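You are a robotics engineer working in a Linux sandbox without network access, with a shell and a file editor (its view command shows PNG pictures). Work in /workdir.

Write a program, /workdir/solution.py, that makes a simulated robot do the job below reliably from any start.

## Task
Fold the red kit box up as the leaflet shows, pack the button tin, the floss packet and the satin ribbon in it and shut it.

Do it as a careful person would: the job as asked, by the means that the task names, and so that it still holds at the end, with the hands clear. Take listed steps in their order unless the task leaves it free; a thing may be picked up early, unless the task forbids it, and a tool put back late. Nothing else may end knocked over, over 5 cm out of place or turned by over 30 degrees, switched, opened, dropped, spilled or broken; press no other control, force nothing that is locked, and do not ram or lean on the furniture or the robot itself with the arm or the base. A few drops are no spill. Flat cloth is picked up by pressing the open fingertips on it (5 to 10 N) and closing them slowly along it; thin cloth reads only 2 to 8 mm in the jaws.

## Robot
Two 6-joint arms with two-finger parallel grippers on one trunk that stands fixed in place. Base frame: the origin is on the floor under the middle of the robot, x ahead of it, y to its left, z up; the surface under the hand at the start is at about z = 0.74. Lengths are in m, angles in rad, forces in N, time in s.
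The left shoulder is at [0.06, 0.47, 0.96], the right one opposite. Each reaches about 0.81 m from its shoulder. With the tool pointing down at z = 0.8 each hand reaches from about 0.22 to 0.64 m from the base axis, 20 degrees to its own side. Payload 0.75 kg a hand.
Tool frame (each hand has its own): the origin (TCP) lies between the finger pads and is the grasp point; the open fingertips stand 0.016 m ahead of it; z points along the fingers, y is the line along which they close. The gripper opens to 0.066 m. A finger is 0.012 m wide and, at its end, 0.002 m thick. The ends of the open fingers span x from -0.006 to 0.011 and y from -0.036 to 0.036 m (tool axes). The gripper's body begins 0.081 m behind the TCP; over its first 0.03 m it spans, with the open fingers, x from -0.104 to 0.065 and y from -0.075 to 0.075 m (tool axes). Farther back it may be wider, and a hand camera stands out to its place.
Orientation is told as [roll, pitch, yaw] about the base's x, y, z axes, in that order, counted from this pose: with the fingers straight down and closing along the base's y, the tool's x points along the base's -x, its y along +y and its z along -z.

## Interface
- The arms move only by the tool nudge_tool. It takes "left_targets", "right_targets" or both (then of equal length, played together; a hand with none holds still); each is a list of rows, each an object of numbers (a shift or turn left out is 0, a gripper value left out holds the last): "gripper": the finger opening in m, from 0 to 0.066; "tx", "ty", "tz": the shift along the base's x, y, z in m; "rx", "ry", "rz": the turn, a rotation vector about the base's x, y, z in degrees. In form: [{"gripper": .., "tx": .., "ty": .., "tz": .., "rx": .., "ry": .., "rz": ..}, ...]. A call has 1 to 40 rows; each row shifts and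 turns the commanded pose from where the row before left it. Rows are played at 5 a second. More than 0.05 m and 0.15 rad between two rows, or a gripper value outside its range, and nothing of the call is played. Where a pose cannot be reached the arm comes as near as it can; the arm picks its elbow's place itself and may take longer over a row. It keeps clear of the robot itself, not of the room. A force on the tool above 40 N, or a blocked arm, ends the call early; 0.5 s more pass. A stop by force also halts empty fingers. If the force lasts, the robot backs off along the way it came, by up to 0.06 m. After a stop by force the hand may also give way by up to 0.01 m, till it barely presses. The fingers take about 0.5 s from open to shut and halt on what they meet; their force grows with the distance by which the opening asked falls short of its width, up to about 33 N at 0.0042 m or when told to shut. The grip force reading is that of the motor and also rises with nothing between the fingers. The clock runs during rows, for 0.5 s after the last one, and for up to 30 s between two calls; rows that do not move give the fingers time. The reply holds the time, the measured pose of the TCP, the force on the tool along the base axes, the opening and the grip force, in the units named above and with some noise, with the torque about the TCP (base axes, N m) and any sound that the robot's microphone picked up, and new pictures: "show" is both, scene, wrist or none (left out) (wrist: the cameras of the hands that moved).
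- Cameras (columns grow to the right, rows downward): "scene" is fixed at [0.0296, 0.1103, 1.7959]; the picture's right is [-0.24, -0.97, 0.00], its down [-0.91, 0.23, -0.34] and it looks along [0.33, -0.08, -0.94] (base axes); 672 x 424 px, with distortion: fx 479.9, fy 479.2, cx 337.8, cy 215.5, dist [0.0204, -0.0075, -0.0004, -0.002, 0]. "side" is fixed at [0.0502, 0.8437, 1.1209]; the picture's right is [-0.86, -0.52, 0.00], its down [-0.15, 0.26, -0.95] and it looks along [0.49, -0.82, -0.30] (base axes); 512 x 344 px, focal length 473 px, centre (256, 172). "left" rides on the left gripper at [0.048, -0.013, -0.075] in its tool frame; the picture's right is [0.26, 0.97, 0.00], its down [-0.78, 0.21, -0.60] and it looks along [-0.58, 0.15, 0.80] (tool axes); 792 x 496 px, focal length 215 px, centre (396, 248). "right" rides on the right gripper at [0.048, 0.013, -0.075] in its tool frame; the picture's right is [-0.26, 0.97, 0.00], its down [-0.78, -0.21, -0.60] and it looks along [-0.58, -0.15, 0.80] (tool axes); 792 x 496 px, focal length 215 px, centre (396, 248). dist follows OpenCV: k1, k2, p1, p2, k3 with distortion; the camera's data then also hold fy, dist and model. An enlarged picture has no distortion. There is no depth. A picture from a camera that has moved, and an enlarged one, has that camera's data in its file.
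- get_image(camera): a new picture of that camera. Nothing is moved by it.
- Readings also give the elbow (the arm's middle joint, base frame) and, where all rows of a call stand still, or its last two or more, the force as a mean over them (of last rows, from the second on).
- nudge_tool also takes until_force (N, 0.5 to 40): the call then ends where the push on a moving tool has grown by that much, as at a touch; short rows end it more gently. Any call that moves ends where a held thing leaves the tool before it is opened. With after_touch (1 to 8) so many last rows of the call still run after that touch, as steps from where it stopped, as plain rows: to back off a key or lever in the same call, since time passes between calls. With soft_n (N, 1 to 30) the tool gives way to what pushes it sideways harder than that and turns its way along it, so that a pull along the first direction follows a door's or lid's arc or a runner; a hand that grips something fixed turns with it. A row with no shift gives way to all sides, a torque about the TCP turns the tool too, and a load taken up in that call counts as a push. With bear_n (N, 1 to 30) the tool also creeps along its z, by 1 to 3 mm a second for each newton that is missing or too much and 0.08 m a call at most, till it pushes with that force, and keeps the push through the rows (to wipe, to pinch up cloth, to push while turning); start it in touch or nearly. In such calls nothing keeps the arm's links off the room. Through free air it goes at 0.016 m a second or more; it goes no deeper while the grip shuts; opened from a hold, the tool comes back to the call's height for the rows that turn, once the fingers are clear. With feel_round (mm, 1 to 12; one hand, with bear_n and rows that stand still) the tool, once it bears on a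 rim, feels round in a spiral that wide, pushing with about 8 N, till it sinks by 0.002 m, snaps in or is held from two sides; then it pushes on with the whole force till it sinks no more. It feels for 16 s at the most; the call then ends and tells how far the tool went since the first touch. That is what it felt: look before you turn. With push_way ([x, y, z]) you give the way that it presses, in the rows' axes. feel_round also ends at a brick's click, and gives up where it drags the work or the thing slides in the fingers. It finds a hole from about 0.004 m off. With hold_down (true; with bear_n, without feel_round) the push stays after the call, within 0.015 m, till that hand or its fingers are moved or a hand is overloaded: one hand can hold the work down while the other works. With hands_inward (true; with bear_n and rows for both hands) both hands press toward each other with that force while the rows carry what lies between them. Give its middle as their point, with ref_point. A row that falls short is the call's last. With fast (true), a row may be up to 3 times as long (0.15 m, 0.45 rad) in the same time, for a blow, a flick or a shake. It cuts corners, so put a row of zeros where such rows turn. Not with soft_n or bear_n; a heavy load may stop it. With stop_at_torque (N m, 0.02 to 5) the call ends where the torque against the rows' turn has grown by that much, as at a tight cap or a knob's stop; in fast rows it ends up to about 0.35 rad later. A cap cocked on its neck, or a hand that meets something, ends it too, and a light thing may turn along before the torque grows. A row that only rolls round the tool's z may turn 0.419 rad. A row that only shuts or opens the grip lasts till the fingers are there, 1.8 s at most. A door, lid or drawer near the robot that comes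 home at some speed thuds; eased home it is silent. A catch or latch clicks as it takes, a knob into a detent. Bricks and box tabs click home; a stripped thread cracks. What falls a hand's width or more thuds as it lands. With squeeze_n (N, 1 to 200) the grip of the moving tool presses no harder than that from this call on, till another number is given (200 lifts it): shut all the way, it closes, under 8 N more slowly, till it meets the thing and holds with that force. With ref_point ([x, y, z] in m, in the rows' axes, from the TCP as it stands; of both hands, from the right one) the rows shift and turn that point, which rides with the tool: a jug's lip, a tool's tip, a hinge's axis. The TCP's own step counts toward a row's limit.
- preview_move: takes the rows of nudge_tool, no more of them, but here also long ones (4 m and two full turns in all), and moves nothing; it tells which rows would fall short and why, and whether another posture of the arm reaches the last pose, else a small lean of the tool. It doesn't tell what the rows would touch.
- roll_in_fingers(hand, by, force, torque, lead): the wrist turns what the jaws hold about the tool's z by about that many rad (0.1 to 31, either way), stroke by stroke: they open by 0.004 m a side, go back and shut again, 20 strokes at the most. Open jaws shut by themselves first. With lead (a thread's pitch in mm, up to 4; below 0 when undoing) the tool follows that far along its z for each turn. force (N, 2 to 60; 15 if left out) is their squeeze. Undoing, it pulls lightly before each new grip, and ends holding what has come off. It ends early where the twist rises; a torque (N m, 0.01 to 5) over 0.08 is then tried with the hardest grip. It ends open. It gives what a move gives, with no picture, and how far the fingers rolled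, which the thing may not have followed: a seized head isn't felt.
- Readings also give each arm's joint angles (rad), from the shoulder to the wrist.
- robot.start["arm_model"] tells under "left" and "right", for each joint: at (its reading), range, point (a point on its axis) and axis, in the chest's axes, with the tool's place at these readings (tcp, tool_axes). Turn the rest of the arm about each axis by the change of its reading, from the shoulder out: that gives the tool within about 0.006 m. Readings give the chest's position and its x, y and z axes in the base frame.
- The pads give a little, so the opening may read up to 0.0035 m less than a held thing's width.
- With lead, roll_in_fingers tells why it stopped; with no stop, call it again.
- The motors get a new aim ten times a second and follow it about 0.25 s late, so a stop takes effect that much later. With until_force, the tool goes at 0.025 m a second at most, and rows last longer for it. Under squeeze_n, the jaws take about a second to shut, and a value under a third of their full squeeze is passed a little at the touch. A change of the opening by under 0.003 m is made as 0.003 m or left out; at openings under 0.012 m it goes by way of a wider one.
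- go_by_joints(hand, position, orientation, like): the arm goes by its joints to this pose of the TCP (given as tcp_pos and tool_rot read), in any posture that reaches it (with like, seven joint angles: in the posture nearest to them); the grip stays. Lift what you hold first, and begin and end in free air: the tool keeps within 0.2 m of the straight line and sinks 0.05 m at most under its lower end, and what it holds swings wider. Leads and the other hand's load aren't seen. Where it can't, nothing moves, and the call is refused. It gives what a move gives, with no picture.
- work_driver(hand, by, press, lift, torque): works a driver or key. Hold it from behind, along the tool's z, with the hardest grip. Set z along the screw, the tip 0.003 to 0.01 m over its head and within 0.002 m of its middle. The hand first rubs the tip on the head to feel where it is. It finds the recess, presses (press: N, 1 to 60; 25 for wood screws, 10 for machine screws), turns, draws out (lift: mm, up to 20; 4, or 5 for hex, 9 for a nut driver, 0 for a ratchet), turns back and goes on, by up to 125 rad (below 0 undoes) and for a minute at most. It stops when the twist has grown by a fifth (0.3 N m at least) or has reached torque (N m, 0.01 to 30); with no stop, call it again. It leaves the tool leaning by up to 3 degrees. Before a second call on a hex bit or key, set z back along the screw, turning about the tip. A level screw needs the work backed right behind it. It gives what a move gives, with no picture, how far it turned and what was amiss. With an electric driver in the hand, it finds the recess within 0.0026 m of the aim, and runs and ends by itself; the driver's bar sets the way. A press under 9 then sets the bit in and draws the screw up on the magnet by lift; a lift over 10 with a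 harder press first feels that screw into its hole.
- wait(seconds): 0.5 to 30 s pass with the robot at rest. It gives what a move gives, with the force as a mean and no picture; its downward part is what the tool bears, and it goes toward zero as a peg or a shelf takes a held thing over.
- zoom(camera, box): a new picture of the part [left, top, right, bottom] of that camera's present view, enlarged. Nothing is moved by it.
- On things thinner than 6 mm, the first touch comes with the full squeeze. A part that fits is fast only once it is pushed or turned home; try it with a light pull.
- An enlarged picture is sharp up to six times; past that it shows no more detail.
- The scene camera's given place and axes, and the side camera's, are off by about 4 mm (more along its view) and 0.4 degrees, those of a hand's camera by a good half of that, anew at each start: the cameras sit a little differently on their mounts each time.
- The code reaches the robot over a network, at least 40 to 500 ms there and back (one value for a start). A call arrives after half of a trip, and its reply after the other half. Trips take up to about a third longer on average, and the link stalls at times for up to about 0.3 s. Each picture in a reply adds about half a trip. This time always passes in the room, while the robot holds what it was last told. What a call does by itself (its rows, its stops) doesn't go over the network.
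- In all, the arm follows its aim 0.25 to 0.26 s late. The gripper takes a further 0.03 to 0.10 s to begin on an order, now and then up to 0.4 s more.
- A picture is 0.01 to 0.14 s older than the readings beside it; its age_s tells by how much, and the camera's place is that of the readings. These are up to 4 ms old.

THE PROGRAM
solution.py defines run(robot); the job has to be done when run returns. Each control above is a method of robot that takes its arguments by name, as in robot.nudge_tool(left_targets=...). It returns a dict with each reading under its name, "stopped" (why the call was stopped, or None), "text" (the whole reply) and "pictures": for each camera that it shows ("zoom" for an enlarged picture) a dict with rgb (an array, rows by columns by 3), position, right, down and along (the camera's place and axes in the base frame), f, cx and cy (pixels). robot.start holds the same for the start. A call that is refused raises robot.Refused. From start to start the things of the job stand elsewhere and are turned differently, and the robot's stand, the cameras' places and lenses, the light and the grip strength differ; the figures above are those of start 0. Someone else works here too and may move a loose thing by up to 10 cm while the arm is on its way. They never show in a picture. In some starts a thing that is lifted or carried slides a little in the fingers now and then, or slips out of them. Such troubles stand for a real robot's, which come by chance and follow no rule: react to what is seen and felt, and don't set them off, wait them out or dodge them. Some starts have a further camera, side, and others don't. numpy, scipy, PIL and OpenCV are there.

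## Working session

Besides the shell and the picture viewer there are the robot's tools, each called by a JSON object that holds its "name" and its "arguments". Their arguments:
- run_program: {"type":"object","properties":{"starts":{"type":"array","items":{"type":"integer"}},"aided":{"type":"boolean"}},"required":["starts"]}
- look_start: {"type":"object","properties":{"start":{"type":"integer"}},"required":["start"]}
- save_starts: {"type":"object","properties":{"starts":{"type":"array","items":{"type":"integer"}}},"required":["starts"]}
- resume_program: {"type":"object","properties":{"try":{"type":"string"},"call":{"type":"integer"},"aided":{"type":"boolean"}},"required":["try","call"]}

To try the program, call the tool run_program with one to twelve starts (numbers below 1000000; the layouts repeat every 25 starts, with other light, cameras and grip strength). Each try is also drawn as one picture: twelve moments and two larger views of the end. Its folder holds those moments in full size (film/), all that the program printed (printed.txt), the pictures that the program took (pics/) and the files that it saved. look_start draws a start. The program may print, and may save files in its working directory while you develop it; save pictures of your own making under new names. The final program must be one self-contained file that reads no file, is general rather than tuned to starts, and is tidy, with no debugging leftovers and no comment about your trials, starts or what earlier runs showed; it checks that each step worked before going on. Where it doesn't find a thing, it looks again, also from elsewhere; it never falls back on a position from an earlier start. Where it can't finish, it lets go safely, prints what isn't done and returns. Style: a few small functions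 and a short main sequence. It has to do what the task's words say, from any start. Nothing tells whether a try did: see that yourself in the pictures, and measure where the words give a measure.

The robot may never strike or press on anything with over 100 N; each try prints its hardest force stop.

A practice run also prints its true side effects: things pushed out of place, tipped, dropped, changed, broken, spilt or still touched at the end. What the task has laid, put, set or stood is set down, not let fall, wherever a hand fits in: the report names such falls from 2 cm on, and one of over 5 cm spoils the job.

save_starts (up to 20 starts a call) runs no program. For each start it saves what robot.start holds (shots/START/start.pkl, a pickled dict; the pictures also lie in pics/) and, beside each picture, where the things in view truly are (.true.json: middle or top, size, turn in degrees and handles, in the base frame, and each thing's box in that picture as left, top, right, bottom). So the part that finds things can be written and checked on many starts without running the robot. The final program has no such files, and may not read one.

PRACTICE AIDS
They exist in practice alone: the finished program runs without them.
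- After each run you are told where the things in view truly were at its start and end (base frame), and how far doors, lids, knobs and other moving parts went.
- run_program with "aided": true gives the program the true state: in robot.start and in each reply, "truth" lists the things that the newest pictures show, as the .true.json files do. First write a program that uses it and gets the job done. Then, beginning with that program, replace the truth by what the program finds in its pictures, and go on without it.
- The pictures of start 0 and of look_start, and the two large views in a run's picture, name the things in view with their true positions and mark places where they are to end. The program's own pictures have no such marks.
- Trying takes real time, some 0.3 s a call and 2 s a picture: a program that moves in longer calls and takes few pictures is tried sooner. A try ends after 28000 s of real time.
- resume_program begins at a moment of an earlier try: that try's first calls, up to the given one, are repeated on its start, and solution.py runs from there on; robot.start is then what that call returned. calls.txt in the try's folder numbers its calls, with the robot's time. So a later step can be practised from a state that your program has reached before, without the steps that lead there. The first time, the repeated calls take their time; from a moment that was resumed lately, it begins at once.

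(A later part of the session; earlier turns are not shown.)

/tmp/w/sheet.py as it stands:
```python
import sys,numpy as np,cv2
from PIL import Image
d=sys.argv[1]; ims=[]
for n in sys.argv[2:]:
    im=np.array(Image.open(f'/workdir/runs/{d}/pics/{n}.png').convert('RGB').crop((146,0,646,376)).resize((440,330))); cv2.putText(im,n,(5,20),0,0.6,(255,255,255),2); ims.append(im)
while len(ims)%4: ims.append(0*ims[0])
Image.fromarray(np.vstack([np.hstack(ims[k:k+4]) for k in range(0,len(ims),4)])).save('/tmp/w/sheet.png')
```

View /tmp/w/sheet.png

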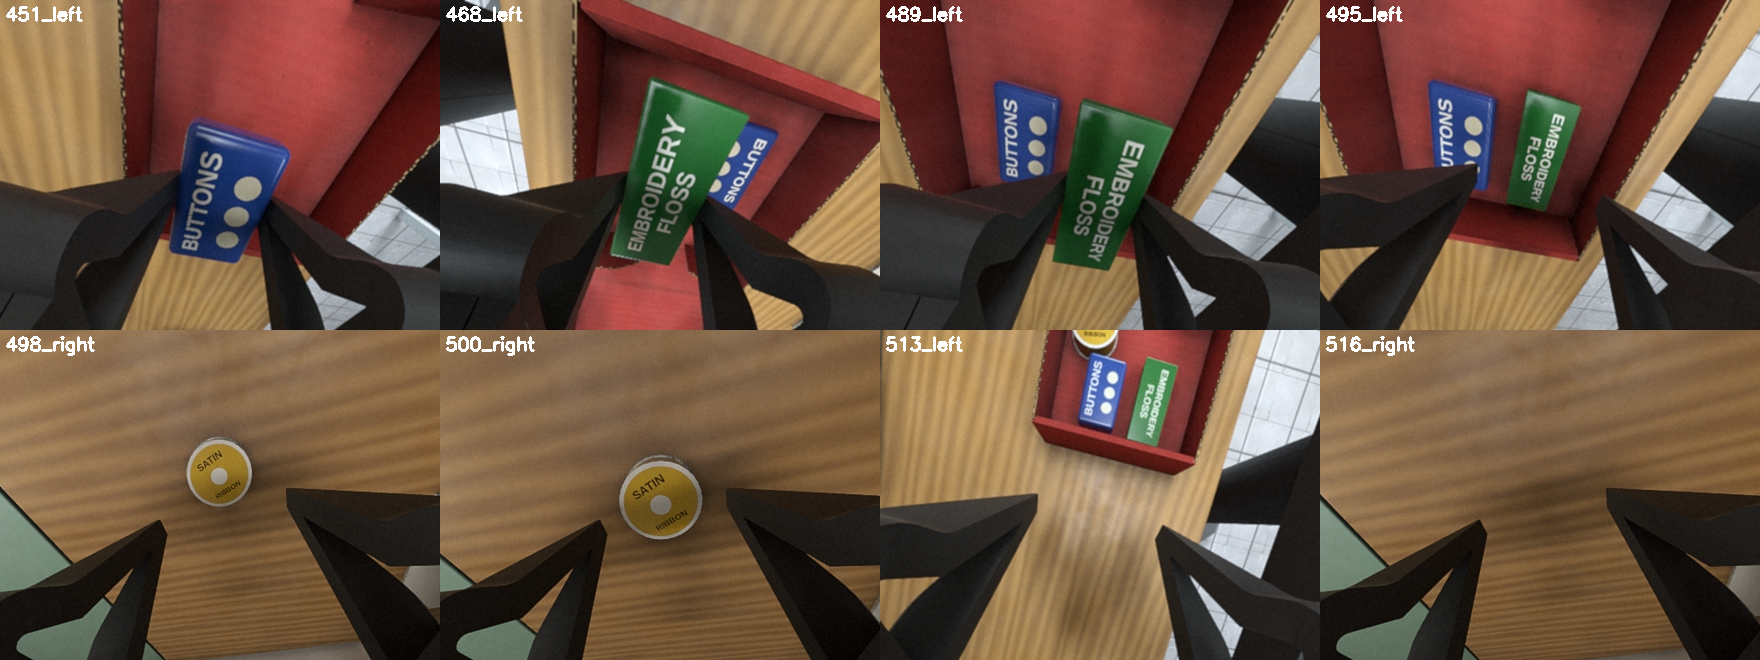

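View /tmp/w/f.png

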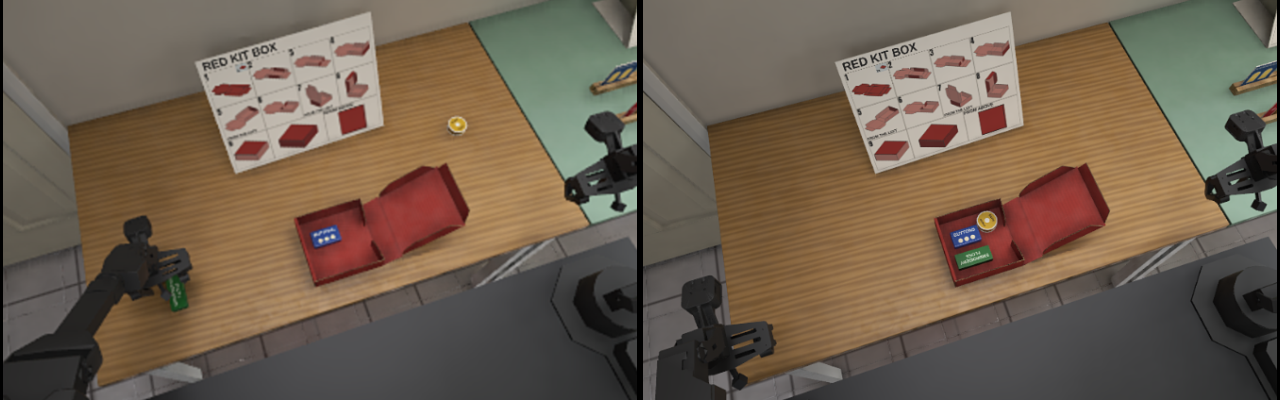

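```bash
cd /workdir; ls runs/099_start213/pics | grep png | awk -F_ '$1>=425 && $1<=470' | tr '\n' ' '; python3 /tmp/w/sheet.py 099_start213 $(ls runs/099_start213/pics | grep png | awk -F_ '$1>=427 && $1<=470' | head -8 | sed 's/.png//'); cat src/e_job.py
```

```text
427_left.png 429_left.png 441_left.png 444_left.png 447_scene.png 450_left.png 452_left.png 456_left.png 457_left.png 462_left.png 465_left.png 467_left.png 

# ------------------------------------------------- looking and calibrating

class Job:
    """The robot's two arms and what is known of the box and the items."""

    def __init__(self, robot):
        self.robot = robot
        self.arms = left, right = [Arm(robot, "left"), Arm(robot, "right")]
        left.other, right.other = right, left
        self.box, self.items, self.obstacles = None, {}, None
        self.calibrated, self.scene_error = False, np.eye(4)

    @property
    def side(self):
        """+1 if the box's front wall faces the left arm, -1 if it faces the right one."""
        return round(np.linalg.det(self.box.frame))

    @property
    def front(self):
        return self.arms[self.side < 0]

    @property
    def rear(self):
        return self.arms[self.side > 0]

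    def headroom(self, arm):
        """The height of all that stands up from the box in this hand's way; the lid is in the rear hand's alone."""
        return np.clip(self.box.top, 30, 110 if arm is self.front else 250)

    def fly(self, arm, T, opening=None):
        arm.fly(T, opening, self.headroom(arm) + 45)

    def picture(self, camera):
        return View(self.robot.get_image(camera=camera)["pictures"][camera])

    def scene(self):
        view = self.picture("scene")
        view.camera = inv(self.scene_error) @ view.camera
        return view

    def view(self, arm):
        view = self.picture(arm.name)
        view.camera = true_camera(arm, arm.joints, view.camera, arm.zero, arm.mount)
        return view


def true_camera(arm, joints, told, zero, mount):
    return arm.forward(joints + zero) @ mount @ inv(arm.forward(joints)) @ told


def let_up(arm):
    if arm.load.any():
        arm.send(arm.bear(0 * Z) + arm.rows(arm.toward(raised(arm.goal, 20)), 50))


def park(arm):
    let_up(arm)
    arm.fly(pose((270, 470 * arm.side, TABLE + 240), tool_axes(Z - 0.2 * X, X)), OPEN, height=220)


def search(job, what, find):
    """Look for something with the scene camera, and then with each hand from several lookouts."""
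    for arm in job.arms:
        park(arm)
    found = find(job.scene())
    for arm in job.arms:
        for y, facing in [(400, 1), (200, 1), (340, -1), (450, -1)]:
            if found is None:
                behind = facing * arm.side * Y
                arm.fly(pose((440, y * arm.side, TABLE + 230), tool_axes(Z + 0.5 * behind, behind)), height=230)
                found = find(job.view(arm))
                park(arm)
    if found is None:
        raise Trouble(f"can't find {what}")
    return found


def adjust(job, shots):
    """Find the joints' zeros, the cameras' mounts and the blank's place that explain all shots."""
    box, arm_sigma = job.box, [0.01, 0.006, 0.006, 0.035, 0.035, 0.035, 2.5, 2.5, 2.5, 0.3, 0.3, 0.3]
    sigma, play_in_joints = np.r_[arm_sigma, arm_sigma, 30, 30, 5], np.diag(np.repeat([0.3, 0.1], 3) ** 2)

    def misfit(x):
        errors = []
        for arm, joints, told, from_box, covariance in shots:
            own = x[:12] if arm.side > 0 else x[12:24]
            held = true_camera(arm, joints, told, own[:6], twist(own[6:])) @ PIVOT
            error = inv(shifted(box, x[24:]).frame @ from_box @ PIVOT) @ held
            errors += [*inv(np.linalg.cholesky(covariance + play_in_joints))
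                       @ np.r_[error[:3, 3], rotation_between(pose(), error)]]
        return np.r_[errors, x / sigma]

    fit = least_squares(misfit, 0 * sigma, x_scale=sigma)
    for arm, own in zip(job.arms, fit.x[:24].reshape(2, 12)):
        arm.zero, arm.mount = own[:6], twist(own[6:])
    job.box = shifted(box, fit.x[24:])
    return abs(fit.fun[:-len(sigma)]).max()


def shoot_blank(job, arm):
    """See the flat blank from several sides; yields the readings with the camera's pose as the blank shows it."""
    flip, middle = np.array([1, arm.side, 1]), job.box.spot("back", 0, 0)[1] * Y
    for place, back, bulge in [((410, 150), (-0.2, 0.1, 1), X), ((400, 80), (-0.45, 0.3, 1), -Y),
                               ((400, 140), (0.2, -0.1, 1), -X - Y), ((420, 110), (-0.3, -0.25, 1), X - Y),
                               ((420, 70), (0.1, 0.5, 1), X + Y)]:
        poses = [pose((*place, TABLE + 120) * flip + share * middle, tool_axes(back * flip, bulge * flip))
                 for share in (0.8, 0.6, 0.4, 0.2, 0)]
        arm.fly(next(filter(arm.reaches, poses), poses[-1]), OPEN)
        view = job.picture(arm.name)
        told = view.camera
        view.camera = true_camera(arm, arm.joints, told, arm.zero, arm.mount)
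        covariance = fit_camera(view, job.box)
        if agreement(view, job.box) > 0.7:
            yield arm, arm.joints, told, inv(job.box.frame) @ view.camera, covariance
    park(arm)


def agreeing_shots(job, arm, earlier):
    """One hand's shots of the blank, without those that don't fit in with the rest."""
    shots = ()
    for shot in shoot_blank(job, arm):
        shots += (shot,)
        adjust(job, earlier + shots)
    while len(shots) >= 3:
        if adjust(job, earlier + shots) < 4:
            return shots
        shots = min(combinations(shots, len(shots) - 1), key=lambda fewer: adjust(job, earlier + fewer))
    raise Trouble("the views of the blank don't agree")


def calibrate(job):
    """Find the blank, and learn from it where the hands and the cameras truly are."""
    for arm in job.arms:
        arm.zero, arm.mount = np.zeros(6), np.eye(4)
    blanks = [Box(lying_at(430, 0, 0, side)) for side in (1, -1)]
    job.box = search(job, "the blank", lambda view: find_box(view, blanks))
    shots = ()
    for arm in job.arms:
        shots += agreeing_shots(job, arm, shots)
    job.scene_error = refine(job.scene(), job.box, 10, ()).frame @ inv(job.box.frame)
    job.obstacles = far_obstacles(job.scene())
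    job.calibrated = True


def look(job, arm, *creases, doubt=3):
    """Measure the box's place and these creases with a hand's camera."""
    view = job.view(arm)

    def merit(box):
        surprise = sum(abs(box.angles[name] - job.box.angles[name]) for name in creases)
        return likeness(view, box) - 0.3 * surprise + 200 * can_rest(box, creases)

    box = max((refine(view, shape, doubt, creases) for shape in scan(view, job.box, creases)), key=merit)
    if agreement(view, box) < 0.4:
        raise Trouble("the box isn't where it should be")
    job.box = box


def end_of(job, arm):
    """Mirrors box coordinates so that y points to this arm's end of the box."""
    return np.array([1, 1 if arm is job.front else -1, 1])


def stand_by(job, arm, out):
    """Hold a hand over its end of the box, or as near there as it reaches, with its camera on the box."""
    end, height = end_of(job, arm), max(110, job.headroom(arm) + 50)
    poses = [pose(carry(job.box.frame, (x, out, height) * end), job.box.axes((-5, lean) * end[:2], Y * end))
             for x, lean in product((0, 40, -40, 80, -80, -120), (28, 16, 40))]
    let_up(arm)
    job.fly(arm, next(filter(arm.reaches, poses), poses[0]), OPEN)


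def survey(job, arm, *creases, doubt=3):
    on_lid = any("lid" == PANELS[name][0] or name == "back" for name in creases)
    stand_by(job, arm, 360 if on_lid and arm is job.rear else 170)
    look(job, arm, *creases, doubt=doubt)
```

View /tmp/w/sheet.png

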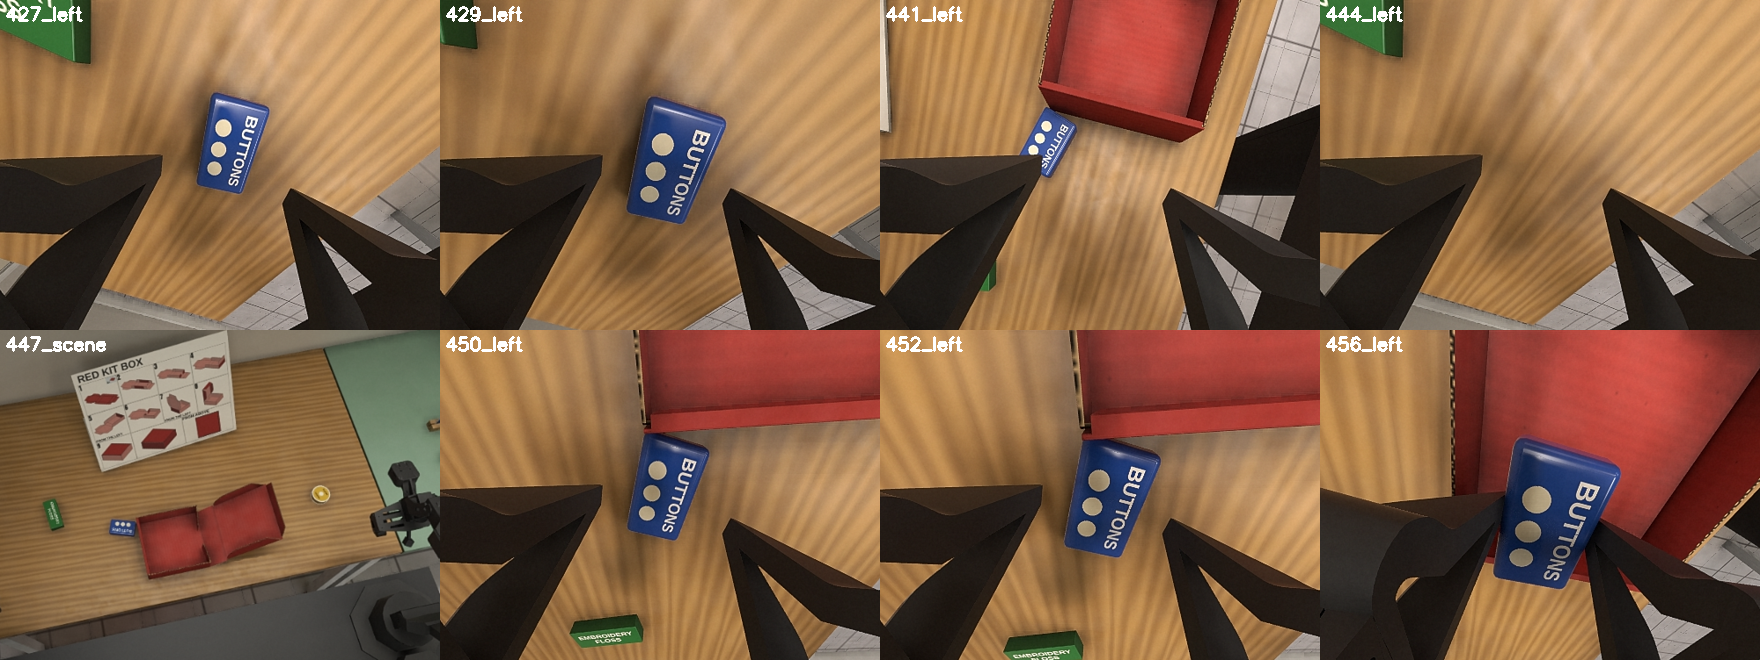

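```bash
cd /workdir; cat src/a_geom.py src/c_box.py
```

```text
"""Fold the red kit box, pack the tin, the floss and the ribbon, and shut it.

Lengths are in mm and angles in degrees, except joint angles (rad).
"""
from contextlib import contextmanager, suppress
from functools import partial
from itertools import combinations, product

import cv2
import numpy as np
from scipy.optimize import least_squares
from scipy.spatial.transform import Rotation

TABLE = 740.0
X, Y, Z = np.eye(3)
inv, norm = np.linalg.inv, np.linalg.norm


class Trouble(Exception):
    """A step did not work."""


class Slip(Trouble):
    """The robot has halted because something left the fingers."""


# ---------------------------------------------------------------- geometry

def unit(v):
    return np.asarray(v, float) / norm(v)


def pose(p=(0, 0, 0), R=np.eye(3)):
    T = np.eye(4)
    T[:3, :3], T[:3, 3] = R, p
    return T


def carry(T, points):
    return np.asarray(points) @ T[:3, :3].T + T[:3, 3]


def twist(x):
    """Pose from a shift and a rotation vector in degrees."""
    return pose(x[:3], cv2.Rodrigues(np.radians(np.asarray(x[3:6], float)))[0])


def turn(axis, angle, about=(0, 0, 0)):
    T = twist([0, 0, 0, *(angle * unit(axis))])
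    return pose(about - T[:3, :3] @ about, T[:3, :3])


def rotation_between(A, B):
    return np.degrees(Rotation.from_matrix(B[:3, :3] @ A[:3, :3].T).as_rotvec())


def blend(A, B, share):
    R = twist([0, 0, 0, *(share * rotation_between(A, B))])[:3, :3] @ A[:3, :3]
    return pose(A[:3, 3] + share * (B[:3, 3] - A[:3, 3]), R)


def way_between(A, B):
    steps = 1 + int(max(norm(B[:3, 3] - A[:3, 3]) / 6, norm(rotation_between(A, B)) / 3))
    return [blend(A, B, (k + 1) / steps) for k in range(steps)]


def raised(T, by):
    return pose(by * Z) @ T


# ----------------------------------------------------------------- the box
# Box axes: x toward the far side, y toward the front wall, z up, origin in the
# middle of the base. With the lid on the left, that frame is a mirror image.

CARD = 1.6
ENDS = {"far": 1, "near": -1}


def mirrored(outline):
    return [(-x, y) for x, y in reversed(outline)]


def both_halves(outline):
    return outline + mirrored(outline)


def box_panels():
    """name: (parent, direction away from the crease, place of the crease, flat outline)"""
    panels = {
        "base": (None, Y, 0, both_halves([(81, -84.6), (81, 84.6)])),
        "front": ("base", Y, 84.6, both_halves([(81.7, 84.6), (81.7, 136.6)])),
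        "rim": ("front", Y, 136.6, both_halves([(78.5, 136.6), (78.5, 141.5)])),
        "inner": ("rim", Y, 141.5, both_halves([(78.5, 141.5), (75.4, 191.5), (62.4, 191.5),
                                                (59.8, 193.6), (29, 193.6), (26.5, 191.5)])),
        "back": ("base", -Y, 84.6, both_halves([(80.8, -136.4), (80.8, -84.6)])),
        "lid": ("back", -Y, 136.4, both_halves([(77.6, -298.5), (77.6, -136.4)])),
        "flap": ("lid", -Y, 298.5, both_halves([(61.3, -343.3), (73.5, -298.5)])),
    }
    side = [(81, -82.2), (133, -82.2), (133, 82.2), (81, 82.2)]
    front_ear = [(131.3, 82.2), (131.3, 122.5), (121, 141.8), (83.4, 141.8), (83.4, 82.2)]
    back_ear = [(83.5, -82.2), (83.5, -138.9), (121.4, -138.9), (131.3, -119.5), (131.3, -82.2)]
    wing = [(77.6, -294.3), (122.3, -276.3), (122.3, -190.7), (113.3, -173.2), (104, -158.9),
            (95, -149.2), (85.5, -143), (77.6, -141.5)]
    for end, out, shape in (("far", X, list), ("near", -X, mirrored)):
        panels[end + " side"] = ("base", out, 81, shape(side))
        panels[end + " front ear"] = (end + " side", Y, 82.2, shape(front_ear))
        panels[end + " back ear"] = (end + " side", -Y, 82.2, shape(back_ear))
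        panels[end + " wing"] = ("lid", out, 77.6, shape(wing))
    return panels


PANELS = box_panels()
SLOT = [(26.3, 78), (26.3, 82), (63.3, 82), (63.3, 78)]
SLOTS = [SLOT, mirrored(SLOT)]


class Box:
    """Where the box lies, and how far each crease is folded; the inner wall's angle includes the rim's."""

    def __init__(self, frame, angles=None):
        self.frame = frame
        self.angles = dict(angles or dict.fromkeys(PANELS, 0.0))

    @property
    def yaw(self):
        return np.degrees(np.arctan2(self.frame[1, 0], self.frame[0, 0]))

    def folded(self, angles):
        return Box(self.frame, {**self.angles, **angles})

    def panel(self, name):
        """The transform from the flat blank to where this panel is now."""
        parent, out, crease, _ = PANELS[name]
        if parent is None:
            return self.frame
        angle = self.angles[name] - (self.angles["rim"] if name == "inner" else 0)
        return self.panel(parent) @ turn(np.cross(out, Z), angle, out * crease)

    def spot(self, name, along, out, above=0.0):
        """A place on a panel: along its crease, out from it, and above its inner face's plane."""
        _, direction, crease, _ = PANELS[name]
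        sideways = abs(np.cross(direction, Z))
        return carry(self.panel(name), sideways * along + direction * (crease + out) + Z * above)

    def way(self, direction, name="base"):
        return self.panel(name)[:3, :3] @ direction

    def slope(self, name):
        """How steeply a panel rises from its crease."""
        return np.degrees(np.arcsin(self.way(PANELS[name][1], name)[2]))

    @property
    def top(self):
        """The height of the highest corner over the table."""
        return max(carry(self.panel(name), np.pad(panel[3], ((0, 0), (0, 1))))[:, 2].max()
                   for name, panel in PANELS.items()) - TABLE

    @property
    def front_hangs_loose(self):
        return self.angles["rim"] < 90 and max(self.angles[name] for name in ("front", "rim", "inner")) > 6

    def axes(self, lean, bulge):
        """Tool axes with the wrist leaning by so many degrees toward the box's x and y."""
        return tool_axes(self.way([*np.tan(np.radians(lean)), 1]), self.way(bulge))


def lying_at(x, y, yaw, hand_side):
    """Frame of a box whose front wall faces the left (+1) or the right (-1) arm."""
    return pose((x, y, TABLE + CARD / 2), about_z(np.radians(yaw)) @ np.diag([1, hand_side, 1]))
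```

```bash
cd /workdir; cat src/d_vision.py; cat dev/drop.py; cat dev/mk.py; cat dev/p.sh
```

```text
# ------------------------------------------------------------------ vision

class View:
    """A picture with its camera."""

    def __init__(self, picture):
        self.rgb = picture["rgb"]
        U, _, V = np.linalg.svd(np.array([picture["right"], picture["down"], picture["along"]]).T)
        self.camera = pose(1000 * np.array(picture["position"]), U @ V)
        self.focal = np.array([picture["f"], picture.get("fy", picture["f"])])
        self.centre = np.array([picture["cx"], picture["cy"]]) - 0.5
        self.dist = picture.get("dist", [0] * 5)
        self.log = np.log(cv2.GaussianBlur(self.rgb.astype("f"), (0, 0), 0.7) + 6)
        self.redness = self.log @ np.float32([1, -1.5, 0.5])
        dark = (self.log[..., 0] < np.log(120)) & (self.log[..., 0] - self.log[..., 2] < 0.55)
        item = self.log[..., 1:].max(axis=-1) - self.log[..., 0] > 0.3
        self.votes = np.where(dark | item, 0, np.where(self.redness > 0.45, 1, -1)).astype("f")

    def project(self, points, camera=None):
        p = carry(inv(self.camera if camera is None else camera), points)
        x, y = np.moveaxis(p[..., :2] / np.maximum(p[..., 2:], 1), -1, 0)
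        k1, k2, p1, p2, k3 = self.dist
        r = np.minimum(x * x + y * y, 2)
        s = 1 + r * (k1 + r * (k2 + r * k3))
        bent = [x * s + 2 * p1 * x * y + p2 * (r + 2 * x * x), y * s + p1 * (r + 2 * y * y) + 2 * p2 * x * y]
        return np.stack(bent, -1) * self.focal + self.centre

    def through(self, pixels):
        """Points on the lines of sight of these pixels."""
        rays = np.insert((pixels - self.centre) / self.focal, 2, 1, axis=-1)
        return carry(self.camera, 100 * rays)

    def shows(self, pixels):
        return np.all((pixels > 1) & (pixels < np.array(self.rgb.shape[1::-1]) - 2), axis=-1)


def sample(image, pixels):
    return cv2.remap(image, pixels.astype("f"), None, cv2.INTER_LINEAR, borderMode=cv2.BORDER_REPLICATE)


def outline_samples(spacing=3.0):
    """Points along all panels' edges: the panel's number, the point, the outward normal."""
    found = []
    for number, (name, (_, _, _, outline)) in enumerate(PANELS.items()):
        for corners, sign in [(outline, 1)] + [(slot[::-1], -1) for slot in SLOTS if name == "base"]:
            corners = np.c_[corners, np.zeros(len(corners))]
            for a, b in zip(corners, np.roll(corners, -1, 0)):
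                count = int(norm(b - a) / spacing)
                normal = sign * np.cross(unit(b - a), Z)
                found += [(number, a + (b - a) * (k + 0.5) / count, normal) for k in range(count)]
    return [np.array(column) for column in zip(*found)]


def blank_map():
    """The flat blank at two pixels a millimetre: each panel's number, and -1 beside it."""
    chart = np.full((1600, 1600), -1, np.int16)
    shapes = [(panel[3], number) for number, panel in enumerate(PANELS.values())] + [(s, -1) for s in SLOTS]
    for corners, number in shapes:
        cv2.fillPoly(chart, [np.int32(np.round(2 * np.array(corners) + 800))], number)
    return chart


EDGE_PANEL, EDGE_POINT, EDGE_NORMAL = outline_samples()
BLANK = blank_map()


def first_hit(frames, eye, points):
    """The panel that each ray from the eye through a point meets first (-1: none), and how far off."""
    panel, depth = np.full(len(points), -1), np.full(len(points), np.inf)
    for number, frame in enumerate(inv(frames)):
        start, ray = carry(frame, eye), (points - eye) @ frame[:3, :3].T
        t = -start[2] / (ray[:, 2] + 1e-9)
        column, row = np.clip(2 * (start + t[:, None] * ray)[:, :2] + 800.5, 0, 1599).astype(int).T
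        hit = (BLANK[row, column] == number) & (t > 0) & (t < depth)
        panel[hit], depth[hit] = number, t[hit]
    return panel, depth


def panel_frames(box):
    return np.array([box.panel(name) for name in PANELS])


def placed(frames, points, which=slice(None)):
    T = frames[EDGE_PANEL[which]]
    return np.einsum("nij,nj->ni", T[:, :3, :3], points) + T[:, :3, 3]


def visible_edges(view, camera, box):
    """The edge samples that should show: indices, flat points, pixels, normals, card behind them."""
    frames, eye = panel_frames(box), camera[:3, 3]
    middle, faces = placed(frames, EDGE_POINT), frames[EDGE_PANEL, :3, 2]
    facing = np.sum(faces * (eye - middle), axis=1) / norm(eye - middle, axis=1)
    flat = EDGE_POINT + np.sign(facing)[:, None] * Z * CARD / 2
    pixels = view.project(placed(frames, flat), camera)
    along = view.project(placed(frames, flat + np.cross(Z, EDGE_NORMAL)), camera) - pixels
    outward = view.project(placed(frames, flat + EDGE_NORMAL), camera) - pixels
    normals = along[:, ::-1] * [1, -1] / (norm(along, axis=1)[:, None] + 1e-9)
    normals *= np.sign(np.sum(normals * outward, axis=1))[:, None]
    hidden = first_hit(frames, eye, placed(frames, EDGE_POINT - EDGE_NORMAL))[1] < 0.99
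    behind = first_hit(frames, eye, placed(frames, EDGE_POINT + 3 * EDGE_NORMAL))[0]
    alike = (behind >= 0) & (abs(np.sum(faces * frames[behind, :3, 2], axis=1)) > 0.9)
    ahead = carry(inv(camera), middle)[:, 2] > 20
    which = np.flatnonzero(ahead & view.shows(pixels) & ~hidden & ~alike)
    return which, flat[which], pixels[which], normals[which], behind[which] >= 0


def edge_offsets(view, pixels, normals, on_card, reach):
    """How far along each normal the picture has the card's edge; NaN where it has none."""
    steps = np.arange(-reach - 2, reach + 2.1, 0.5)
    line = pixels[:, None] + steps[None, :, None] * normals[:, None]
    red, light = sample(view.redness, line), sample(view.log[..., 0], line)
    votes = sample(view.votes, line) * view.shows(line)
    inner, outer = votes[:, :-8], votes[:, 8:]
    reddening, dimming = red[:, 3:-5] - red[:, 5:-3], light[:, 3:-5] - light[:, 5:-3]
    border = (inner > 0.5) & (outer < -0.5) & (red[:, :-8] - red[:, 8:] > 0.3)
    fold = (np.maximum(inner, outer) > 0.5) & (np.minimum(abs(inner), abs(outer)) > 0.3)
    slope = np.where(on_card[:, None], fold * (np.hypot(reddening, dimming) - 0.03), border * reddening)
    steps, index = steps[4:-4], np.arange(len(pixels))
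    best = np.argmax(slope * np.exp(-0.5 * (steps / reach) ** 2), axis=1)
    around = np.arange(-2, 3)
    weight = np.maximum(slope[index[:, None], np.clip(best[:, None] + around, 0, len(steps) - 1)], 0) ** 2
    offsets = steps[best] + 0.5 * weight @ around / (weight.sum(axis=1) + 1e-9)
    return np.where(slope[index, best] > 0.03, offsets, np.nan)


def fit_edges(view, model, sigma, reaches=(40, 28, 18, 12, 8, 5, 3, 3)):
    """Fit model(x) -> (camera, box) to the picture. Returns x and its covariance."""
    sigma = np.array(sigma, float)
    x, covariance = 0 * sigma, np.diag(sigma ** 2)
    for reach in reaches:
        which, flat, pixels, normals, on_card = visible_edges(view, *model(x))
        if len(which) < 10:
            break
        offsets = edge_offsets(view, pixels, normals, on_card, reach)
        ok = ~np.isnan(offsets)
        slopes = []
        for nudge in 0.01 * np.eye(len(x)):
            camera, box = model(x + nudge)
            moved = view.project(placed(panel_frames(box), flat[ok], which[ok]), camera) - pixels[ok]
            slopes.append(np.sum(moved * normals[ok], axis=1) / 0.01)
        J, step, scale = np.array(slopes).T, 0 * x, max(0.8, reach / 5)
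        for _ in range(8):
            error = offsets[ok] - J @ step
            weight = np.where(on_card[ok], 0.1, 0.25) / (scale ** 2 + error ** 2)
            covariance = inv(J.T @ (weight[:, None] * J) + np.diag(sigma ** -2))
            step = covariance @ (J.T @ (weight * offsets[ok]) - x / sigma ** 2)
        x = x + step
    return x, covariance


PIVOT = pose(90 * Z)


def fit_camera(view, box):
    """Move the view's camera to where the box's outline shows it. Returns the covariance about the pivot."""
    pivot = view.camera @ PIVOT

    def model(x):
        return pivot @ twist(x) @ inv(PIVOT), box

    x, covariance = fit_edges(view, model, [15, 15, 15, 4, 4, 4])
    view.camera = model(x)[0]
    return covariance


def shifted(box, x):
    """The box moved on the table by x, y and a turn."""
    return Box(pose([x[0], x[1], 0]) @ turn(Z, x[2], box.frame[:3, 3]) @ box.frame, box.angles)


def agreement(view, box):
    """The share of the box's outline, where no hand hides it, that the picture confirms."""
    _, _, pixels, normals, on_card = visible_edges(view, view.camera, box)
    if not len(pixels):
        return 0
    beside = sample(view.votes, np.array([pixels - 4 * normals, pixels + 4 * normals]))
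    plain = ~on_card & np.all(abs(beside) > 0.5, axis=0)
    return np.sum(plain & ~np.isnan(edge_offsets(view, pixels, normals, on_card, 3))) / max(20, plain.sum())


def likeness(view, box):
    """How well the picture shows the box in this shape: by its red area and by its edges."""
    _, _, pixels, normals, on_card = visible_edges(view, view.camera, box)
    if not len(pixels):
        return 0
    grid = np.mgrid[:view.rgb.shape[1]:6, :view.rgb.shape[0]:6].reshape(2, -1).T
    columns, rows = grid[first_hit(panel_frames(box), view.camera[:3, 3], view.through(grid))[0] >= 0].T
    found = ~np.isnan(edge_offsets(view, pixels, normals, on_card, 2))
    return 3 * view.votes[rows, columns].sum() + np.sum(found - 0.5 * abs(sample(view.votes, pixels[None])[0]))


def crease_range(name):
    low = -60 if "ear" in name.split() else 0
    return low, {"inner": 184, "front": 97, "back": 97, "lid": 97}.get(name, 116)


def can_rest(box, creases):
    """Whether these creases can stay as they are. The inner wall springs back unless the front wall stands."""
    strained = "inner" in creases and box.angles["inner"] > 122 and box.angles["front"] < 78
    return not strained and all(box.angles[name] > crease_range(name)[0] - 6 for name in creases)


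def scan(view, box, creases):
    """Try these creases at all angles. Two shapes can look alike, so keep the best one and its best rival."""
    trials = product(*(range(*crease_range(name), 4 * len(creases)) for name in creases))
    shapes = {angles: box.folded(dict(zip(creases, angles))) for angles in trials}
    possible = [angles for angles, shape in shapes.items() if can_rest(shape, creases)]
    ranked = sorted(possible, key=lambda angles: -likeness(view, shapes[angles]))
    rivals = [angles for angles in ranked if norm(np.subtract(angles, ranked[0])) > 14]
    return [shapes[angles] for angles in ranked[:1] + rivals[:1]]


def refine(view, box, doubt, creases):
    """Fit the box's place, so far good to `doubt` mm, these creases, and those that still stand loose."""
    loose = [name for name in PANELS if ("side" in name or "ear" in name or name in ("front", "inner"))
             and box.angles["inner"] < 170 and max(box.angles[name], box.angles[PANELS[name][0]]) > 35]
    names = sorted({*creases, *loose})

    def model(x):
        return view.camera, shifted(box, x).folded({name: box.angles[name] + a for name, a in zip(names, x[3:])})

    sigma = [doubt, doubt, doubt / 3] + [8 if name in (*creases, "inner") else 3 for name in names]
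    reaches = [reach for reach in (30, 20, 12, 8, 5, 3, 3) if reach <= max(8, 3 * doubt)]
    return model(fit_edges(view, model, sigma, reaches)[0])[1]


# The table as seen from above: rows run along x and columns along y.
MAP_STEP = 2.5
MAP_X, MAP_Y = np.arange(0, 900, MAP_STEP), np.arange(-750, 750, MAP_STEP)
MAP = np.stack(np.meshgrid(MAP_X, MAP_Y, indexing="ij"), -1)
ON_TABLE = (abs(MAP[..., 1]) < 660) & (MAP[..., 0] > 170)


def level(places, height):
    return np.insert(places, 2, TABLE + height, axis=-1)


def from_above(view, image, height=0.0):
    """A picture laid on a level plane; zero where it shows nothing, or only at a grazing angle."""
    points = level(MAP, height)
    pixels, rays = view.project(points), points - view.camera[:3, 3]
    laid = sample(image, pixels)
    laid[~view.shows(pixels) | (rays @ view.camera[:3, 2] < 20) | (norm(rays, axis=-1) > -2.2 * rays[..., 2])] = 0
    return laid


def find_box(view, shapes):
    """Where on the table one of these shapes lies, or None."""
    votes = cv2.copyMakeBorder(from_above(view, view.votes), 160, 160, 160, 160, cv2.BORDER_CONSTANT)
    trials = []
    for box in shapes:
        places = MAP[:320, :320] - MAP[160, 160] + box.frame[:2, 3]
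        hit = first_hit(panel_frames(box), view.camera[:3, 3], level(places, 0).reshape(-1, 3))[0]
        outline = (hit >= 0).reshape(320, 320).astype("f")
        for yaw in np.arange(-70, 71, 2.0):
            template = cv2.warpAffine(outline, cv2.getRotationMatrix2D((160, 160), yaw, 1), (320, 320))
            _, score, _, (column, row) = cv2.minMaxLoc(cv2.matchTemplate(votes, template, cv2.TM_CCORR))
            shift = np.array([row * MAP_STEP, MAP_Y[0] + column * MAP_STEP]) - box.frame[:2, 3]
            trials.append((score / outline.sum(), shifted(box, [*shift, yaw])))
    score, box = max(trials, key=lambda trial: trial[0])
    return box if score > 0.4 else None


TIN, FLOSS, SPOOL = "button tin", "floss packet", "satin ribbon"
ITEMS = {TIN: (70, 42), FLOSS: (85, 36), SPOOL: (50, 50)}
ITEM_HEIGHT = 18


def bare_table(view):
    """Where the view shows the table's wood."""
    red, green, blue = np.moveaxis(from_above(view, view.log), -1, 0)
    return (red - blue > 0.5) & (red > green) & (from_above(view, view.votes) < 0)


def far_obstacles(view):
    """Where, far out on the table, something larger than the items stands, such as the leaflet."""
    _, patch, stats, _ = cv2.connectedComponentsWithStats(np.uint8(bare_table(view)), connectivity=4)
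    wood = (patch > 0) & (stats[patch, cv2.CC_STAT_AREA] > 2400)  # smaller patches of its colour are print
    covered = np.uint8((from_above(view, view.log[..., 0]) > 0) & ~wood & (MAP[..., 0] > 580))
    return MAP[cv2.morphologyEx(covered, cv2.MORPH_OPEN, np.ones((25, 25))) > 0]


def mean_under(image, mask):
    return cv2.filter2D(image, -1, np.float32(mask / mask.sum()))


def ring_mean(image, inner=9, outer=19):
    radius = norm(MAP[:29, :29] - MAP[14, 14], axis=-1)
    return mean_under(image, (inner <= radius) & (radius <= outer))


def ring_spread(image, *radii):
    return np.sqrt(abs(ring_mean(image ** 2, *radii) - ring_mean(image, *radii) ** 2))


def peak(score, least):
    return np.r_[MAP.reshape(-1, 2)[score.argmax()], 0] if score.max() > least else None


def oblong(name, yaw, margin):
    places = (MAP[:51, :51] - MAP[25, 25]) @ about_z(np.radians(yaw))[:2, :2]
    return np.clip(0.5 + np.min(np.array(ITEMS[name]) / 2 + margin - abs(places), axis=-1) / MAP_STEP, 0, 1)


def find_oblong(view, name, height, colour):
    """Find an item by its colour and size. Glare and the fingers count neither for nor against."""
    warm = (view.log[..., 0] - view.log[..., 2] > 0.45) & (view.log[..., 0] > np.log(70))
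    top, bottom = (cv2.morphologyEx(from_above(view, np.float32(np.where(colour, 1, -1 * warm)), h),
                                    cv2.MORPH_CLOSE, np.ones((5, 5))) for h in (height, height - ITEM_HEIGHT))
    votes = np.minimum(top, bottom)
    coloured, yaws = np.maximum(votes, 0), np.arange(0, 180, 6)
    scores = np.array([mean_under(votes, oblong(name, yaw, 0))
                       - mean_under(coloured, oblong(name, yaw, 14) - oblong(name, yaw, 6)) for yaw in yaws])
    scores *= ON_TABLE
    if scores.max() < 0.35:
        return None
    turns, rows, columns = good = np.nonzero(scores > scores.max() - 0.05)
    weights = scores[good] - scores.max() + 0.05
    yaw = np.angle(weights @ np.exp(2j * np.radians(yaws[turns])), deg=True) / 2
    return np.r_[weights @ MAP[rows, columns] / weights.sum(), yaw]


def find_spool(view, height, expected):
    """The ribbon's spool has a yellow label with a white middle and a white rim."""
    red, green, blue = np.moveaxis(from_above(view, view.log, height), -1, 0)
    pale = blue - 0.7 * green
    label, rim = ring_mean(pale), ring_mean(pale, 22.3, 24.6)
    contrast = np.minimum(ring_mean(pale, 0, 4) - label, 2 * (rim - label))
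    score = contrast / (ring_spread(pale) + 0.03)
    score += 0.9 * (norm(MAP - expected[:2], axis=-1) < 20)
    yellow = (ring_mean(red) > np.log(60)) & (ring_mean(green - blue) > 0.15) & (ring_mean(red - green) < 0.55)
    return peak(score * (ON_TABLE & yellow), 2.3)


def find_white_disc(view, height):
    """Upside down or in glare, the spool is a plain white disc."""
    red, _, blue = np.moveaxis(from_above(view, view.log, height), -1, 0)
    pale, disc, around = blue - red, (0, 21), (28, 34)
    contrast = ring_mean(pale, *disc) - ring_mean(pale, *around)
    score = contrast / (2 * ring_spread(pale, *disc) + ring_spread(pale, *around) + 0.03)
    white = (ring_mean(blue, *disc) > np.log(80)) & (abs(ring_mean(pale, *disc)) < 0.5)
    return peak(score * (ON_TABLE & white), 2)


def find_item(view, name, expected=0 * Z, height=ITEM_HEIGHT):
    """An item's x, y and turn, or None."""
    red, green, blue = np.moveaxis(view.log, -1, 0)
    if name == TIN:
        return find_oblong(view, name, height, (blue - red > 0.25) & (blue - green > 0.18))
    if name == FLOSS:
        return find_oblong(view, name, height, (green - red > 0.25) & (green - blue > 0.25))
    place = find_spool(view, height, expected)
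    return find_white_disc(view, height) if place is None else place
def script(job):
    global carry_to
    real = carry_to; seen = set(); rng = np.random.default_rng(int(1e4 * abs(job.robot.start['left_tcp_pos'][0])))
    def dropping(job, arm, place, rim, height):
        name = min(job.items, key=lambda n: norm(job.items[n][:2] - arm.goal[:2, 3]))
        if rim == 0 or name in seen or arm is job.front: return real(job, arm, place, rim, height)
        seen.add(name); T = upright_over(job, arm, place, (place[2], place[2] + 180)); start = arm.goal
        before = rng.uniform(100, 230); share = 1 - before / norm(T[:2, 3] - start[:2, 3])
        if arm.goal[0, 3] > 530: arm.fly(pose((510 - arm.goal[0, 3]) * X) @ arm.above(arm.goal, height), height=height)
        arm.fly(arm.above(blend(start, T, share), height), height=height)
        arm.grip(OPEN); arm.send(3 * [STILL]); job.view(arm); t = job.robot.known[name]
        print('  DROP', name, round(before), carry(inv(job.box.frame), 1000 * np.array(t['centre'])).round(), 'yaw', t['yaw'], 'tilt', t['tilt'])
        arm.grip(SHUT, 8)
        raise Slip('forced')
    carry_to = dropping
    steps(job)
    for n in ITEMS: t = job.robot.known[n]; print('  LAST', n, carry(inv(job.box.frame), 1000 * np.array(t['centre'])).round(), t['tilt'])
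"""mk.py script.py [snapname try...]: build solution.py for a dev run"""
import sys,glob,pickle,base64
s=''.join(open(f).read() for f in sorted(glob.glob('/workdir/src/[a-y]_*.py')))+open('/workdir/dev/harness.py').read()
res=[]
for t in sys.argv[3:]:
    d=glob.glob(f'/workdir/runs/{t}*')[0]; snaps,_,calls=pickle.load(open(d+'/dev.pkl','rb')); n,blob=snaps[sys.argv[2]]
    q=[r['left_joint angles']+r['right_joint angles'] for k,_,_,r in calls if k<=n and 'left_joint angles' in r][-1]
    res.append((q,n,base64.b64encode(blob).decode())); print('resume',d.split('/')[-1],'call',n)
s+=f'RESUME = {res!r}\nFROM = {(sys.argv+[None])[2]!r}\n'+open(sys.argv[1]).read()
compile(s,'solution.py','exec'); open('/workdir/solution.py','w').write(s)
#!/bin/bash
# p.sh NNN [width]: printed output of a run
for d in /workdir/runs/$1_*; do echo "== $(basename $d)"; grep -v '^ *$' $d/printed.txt | grep -v '^    \|^  File\|was stopped\|were stopped' | sed 's/(the readings are.*//' | cut -c1-${2:-230}; done
```

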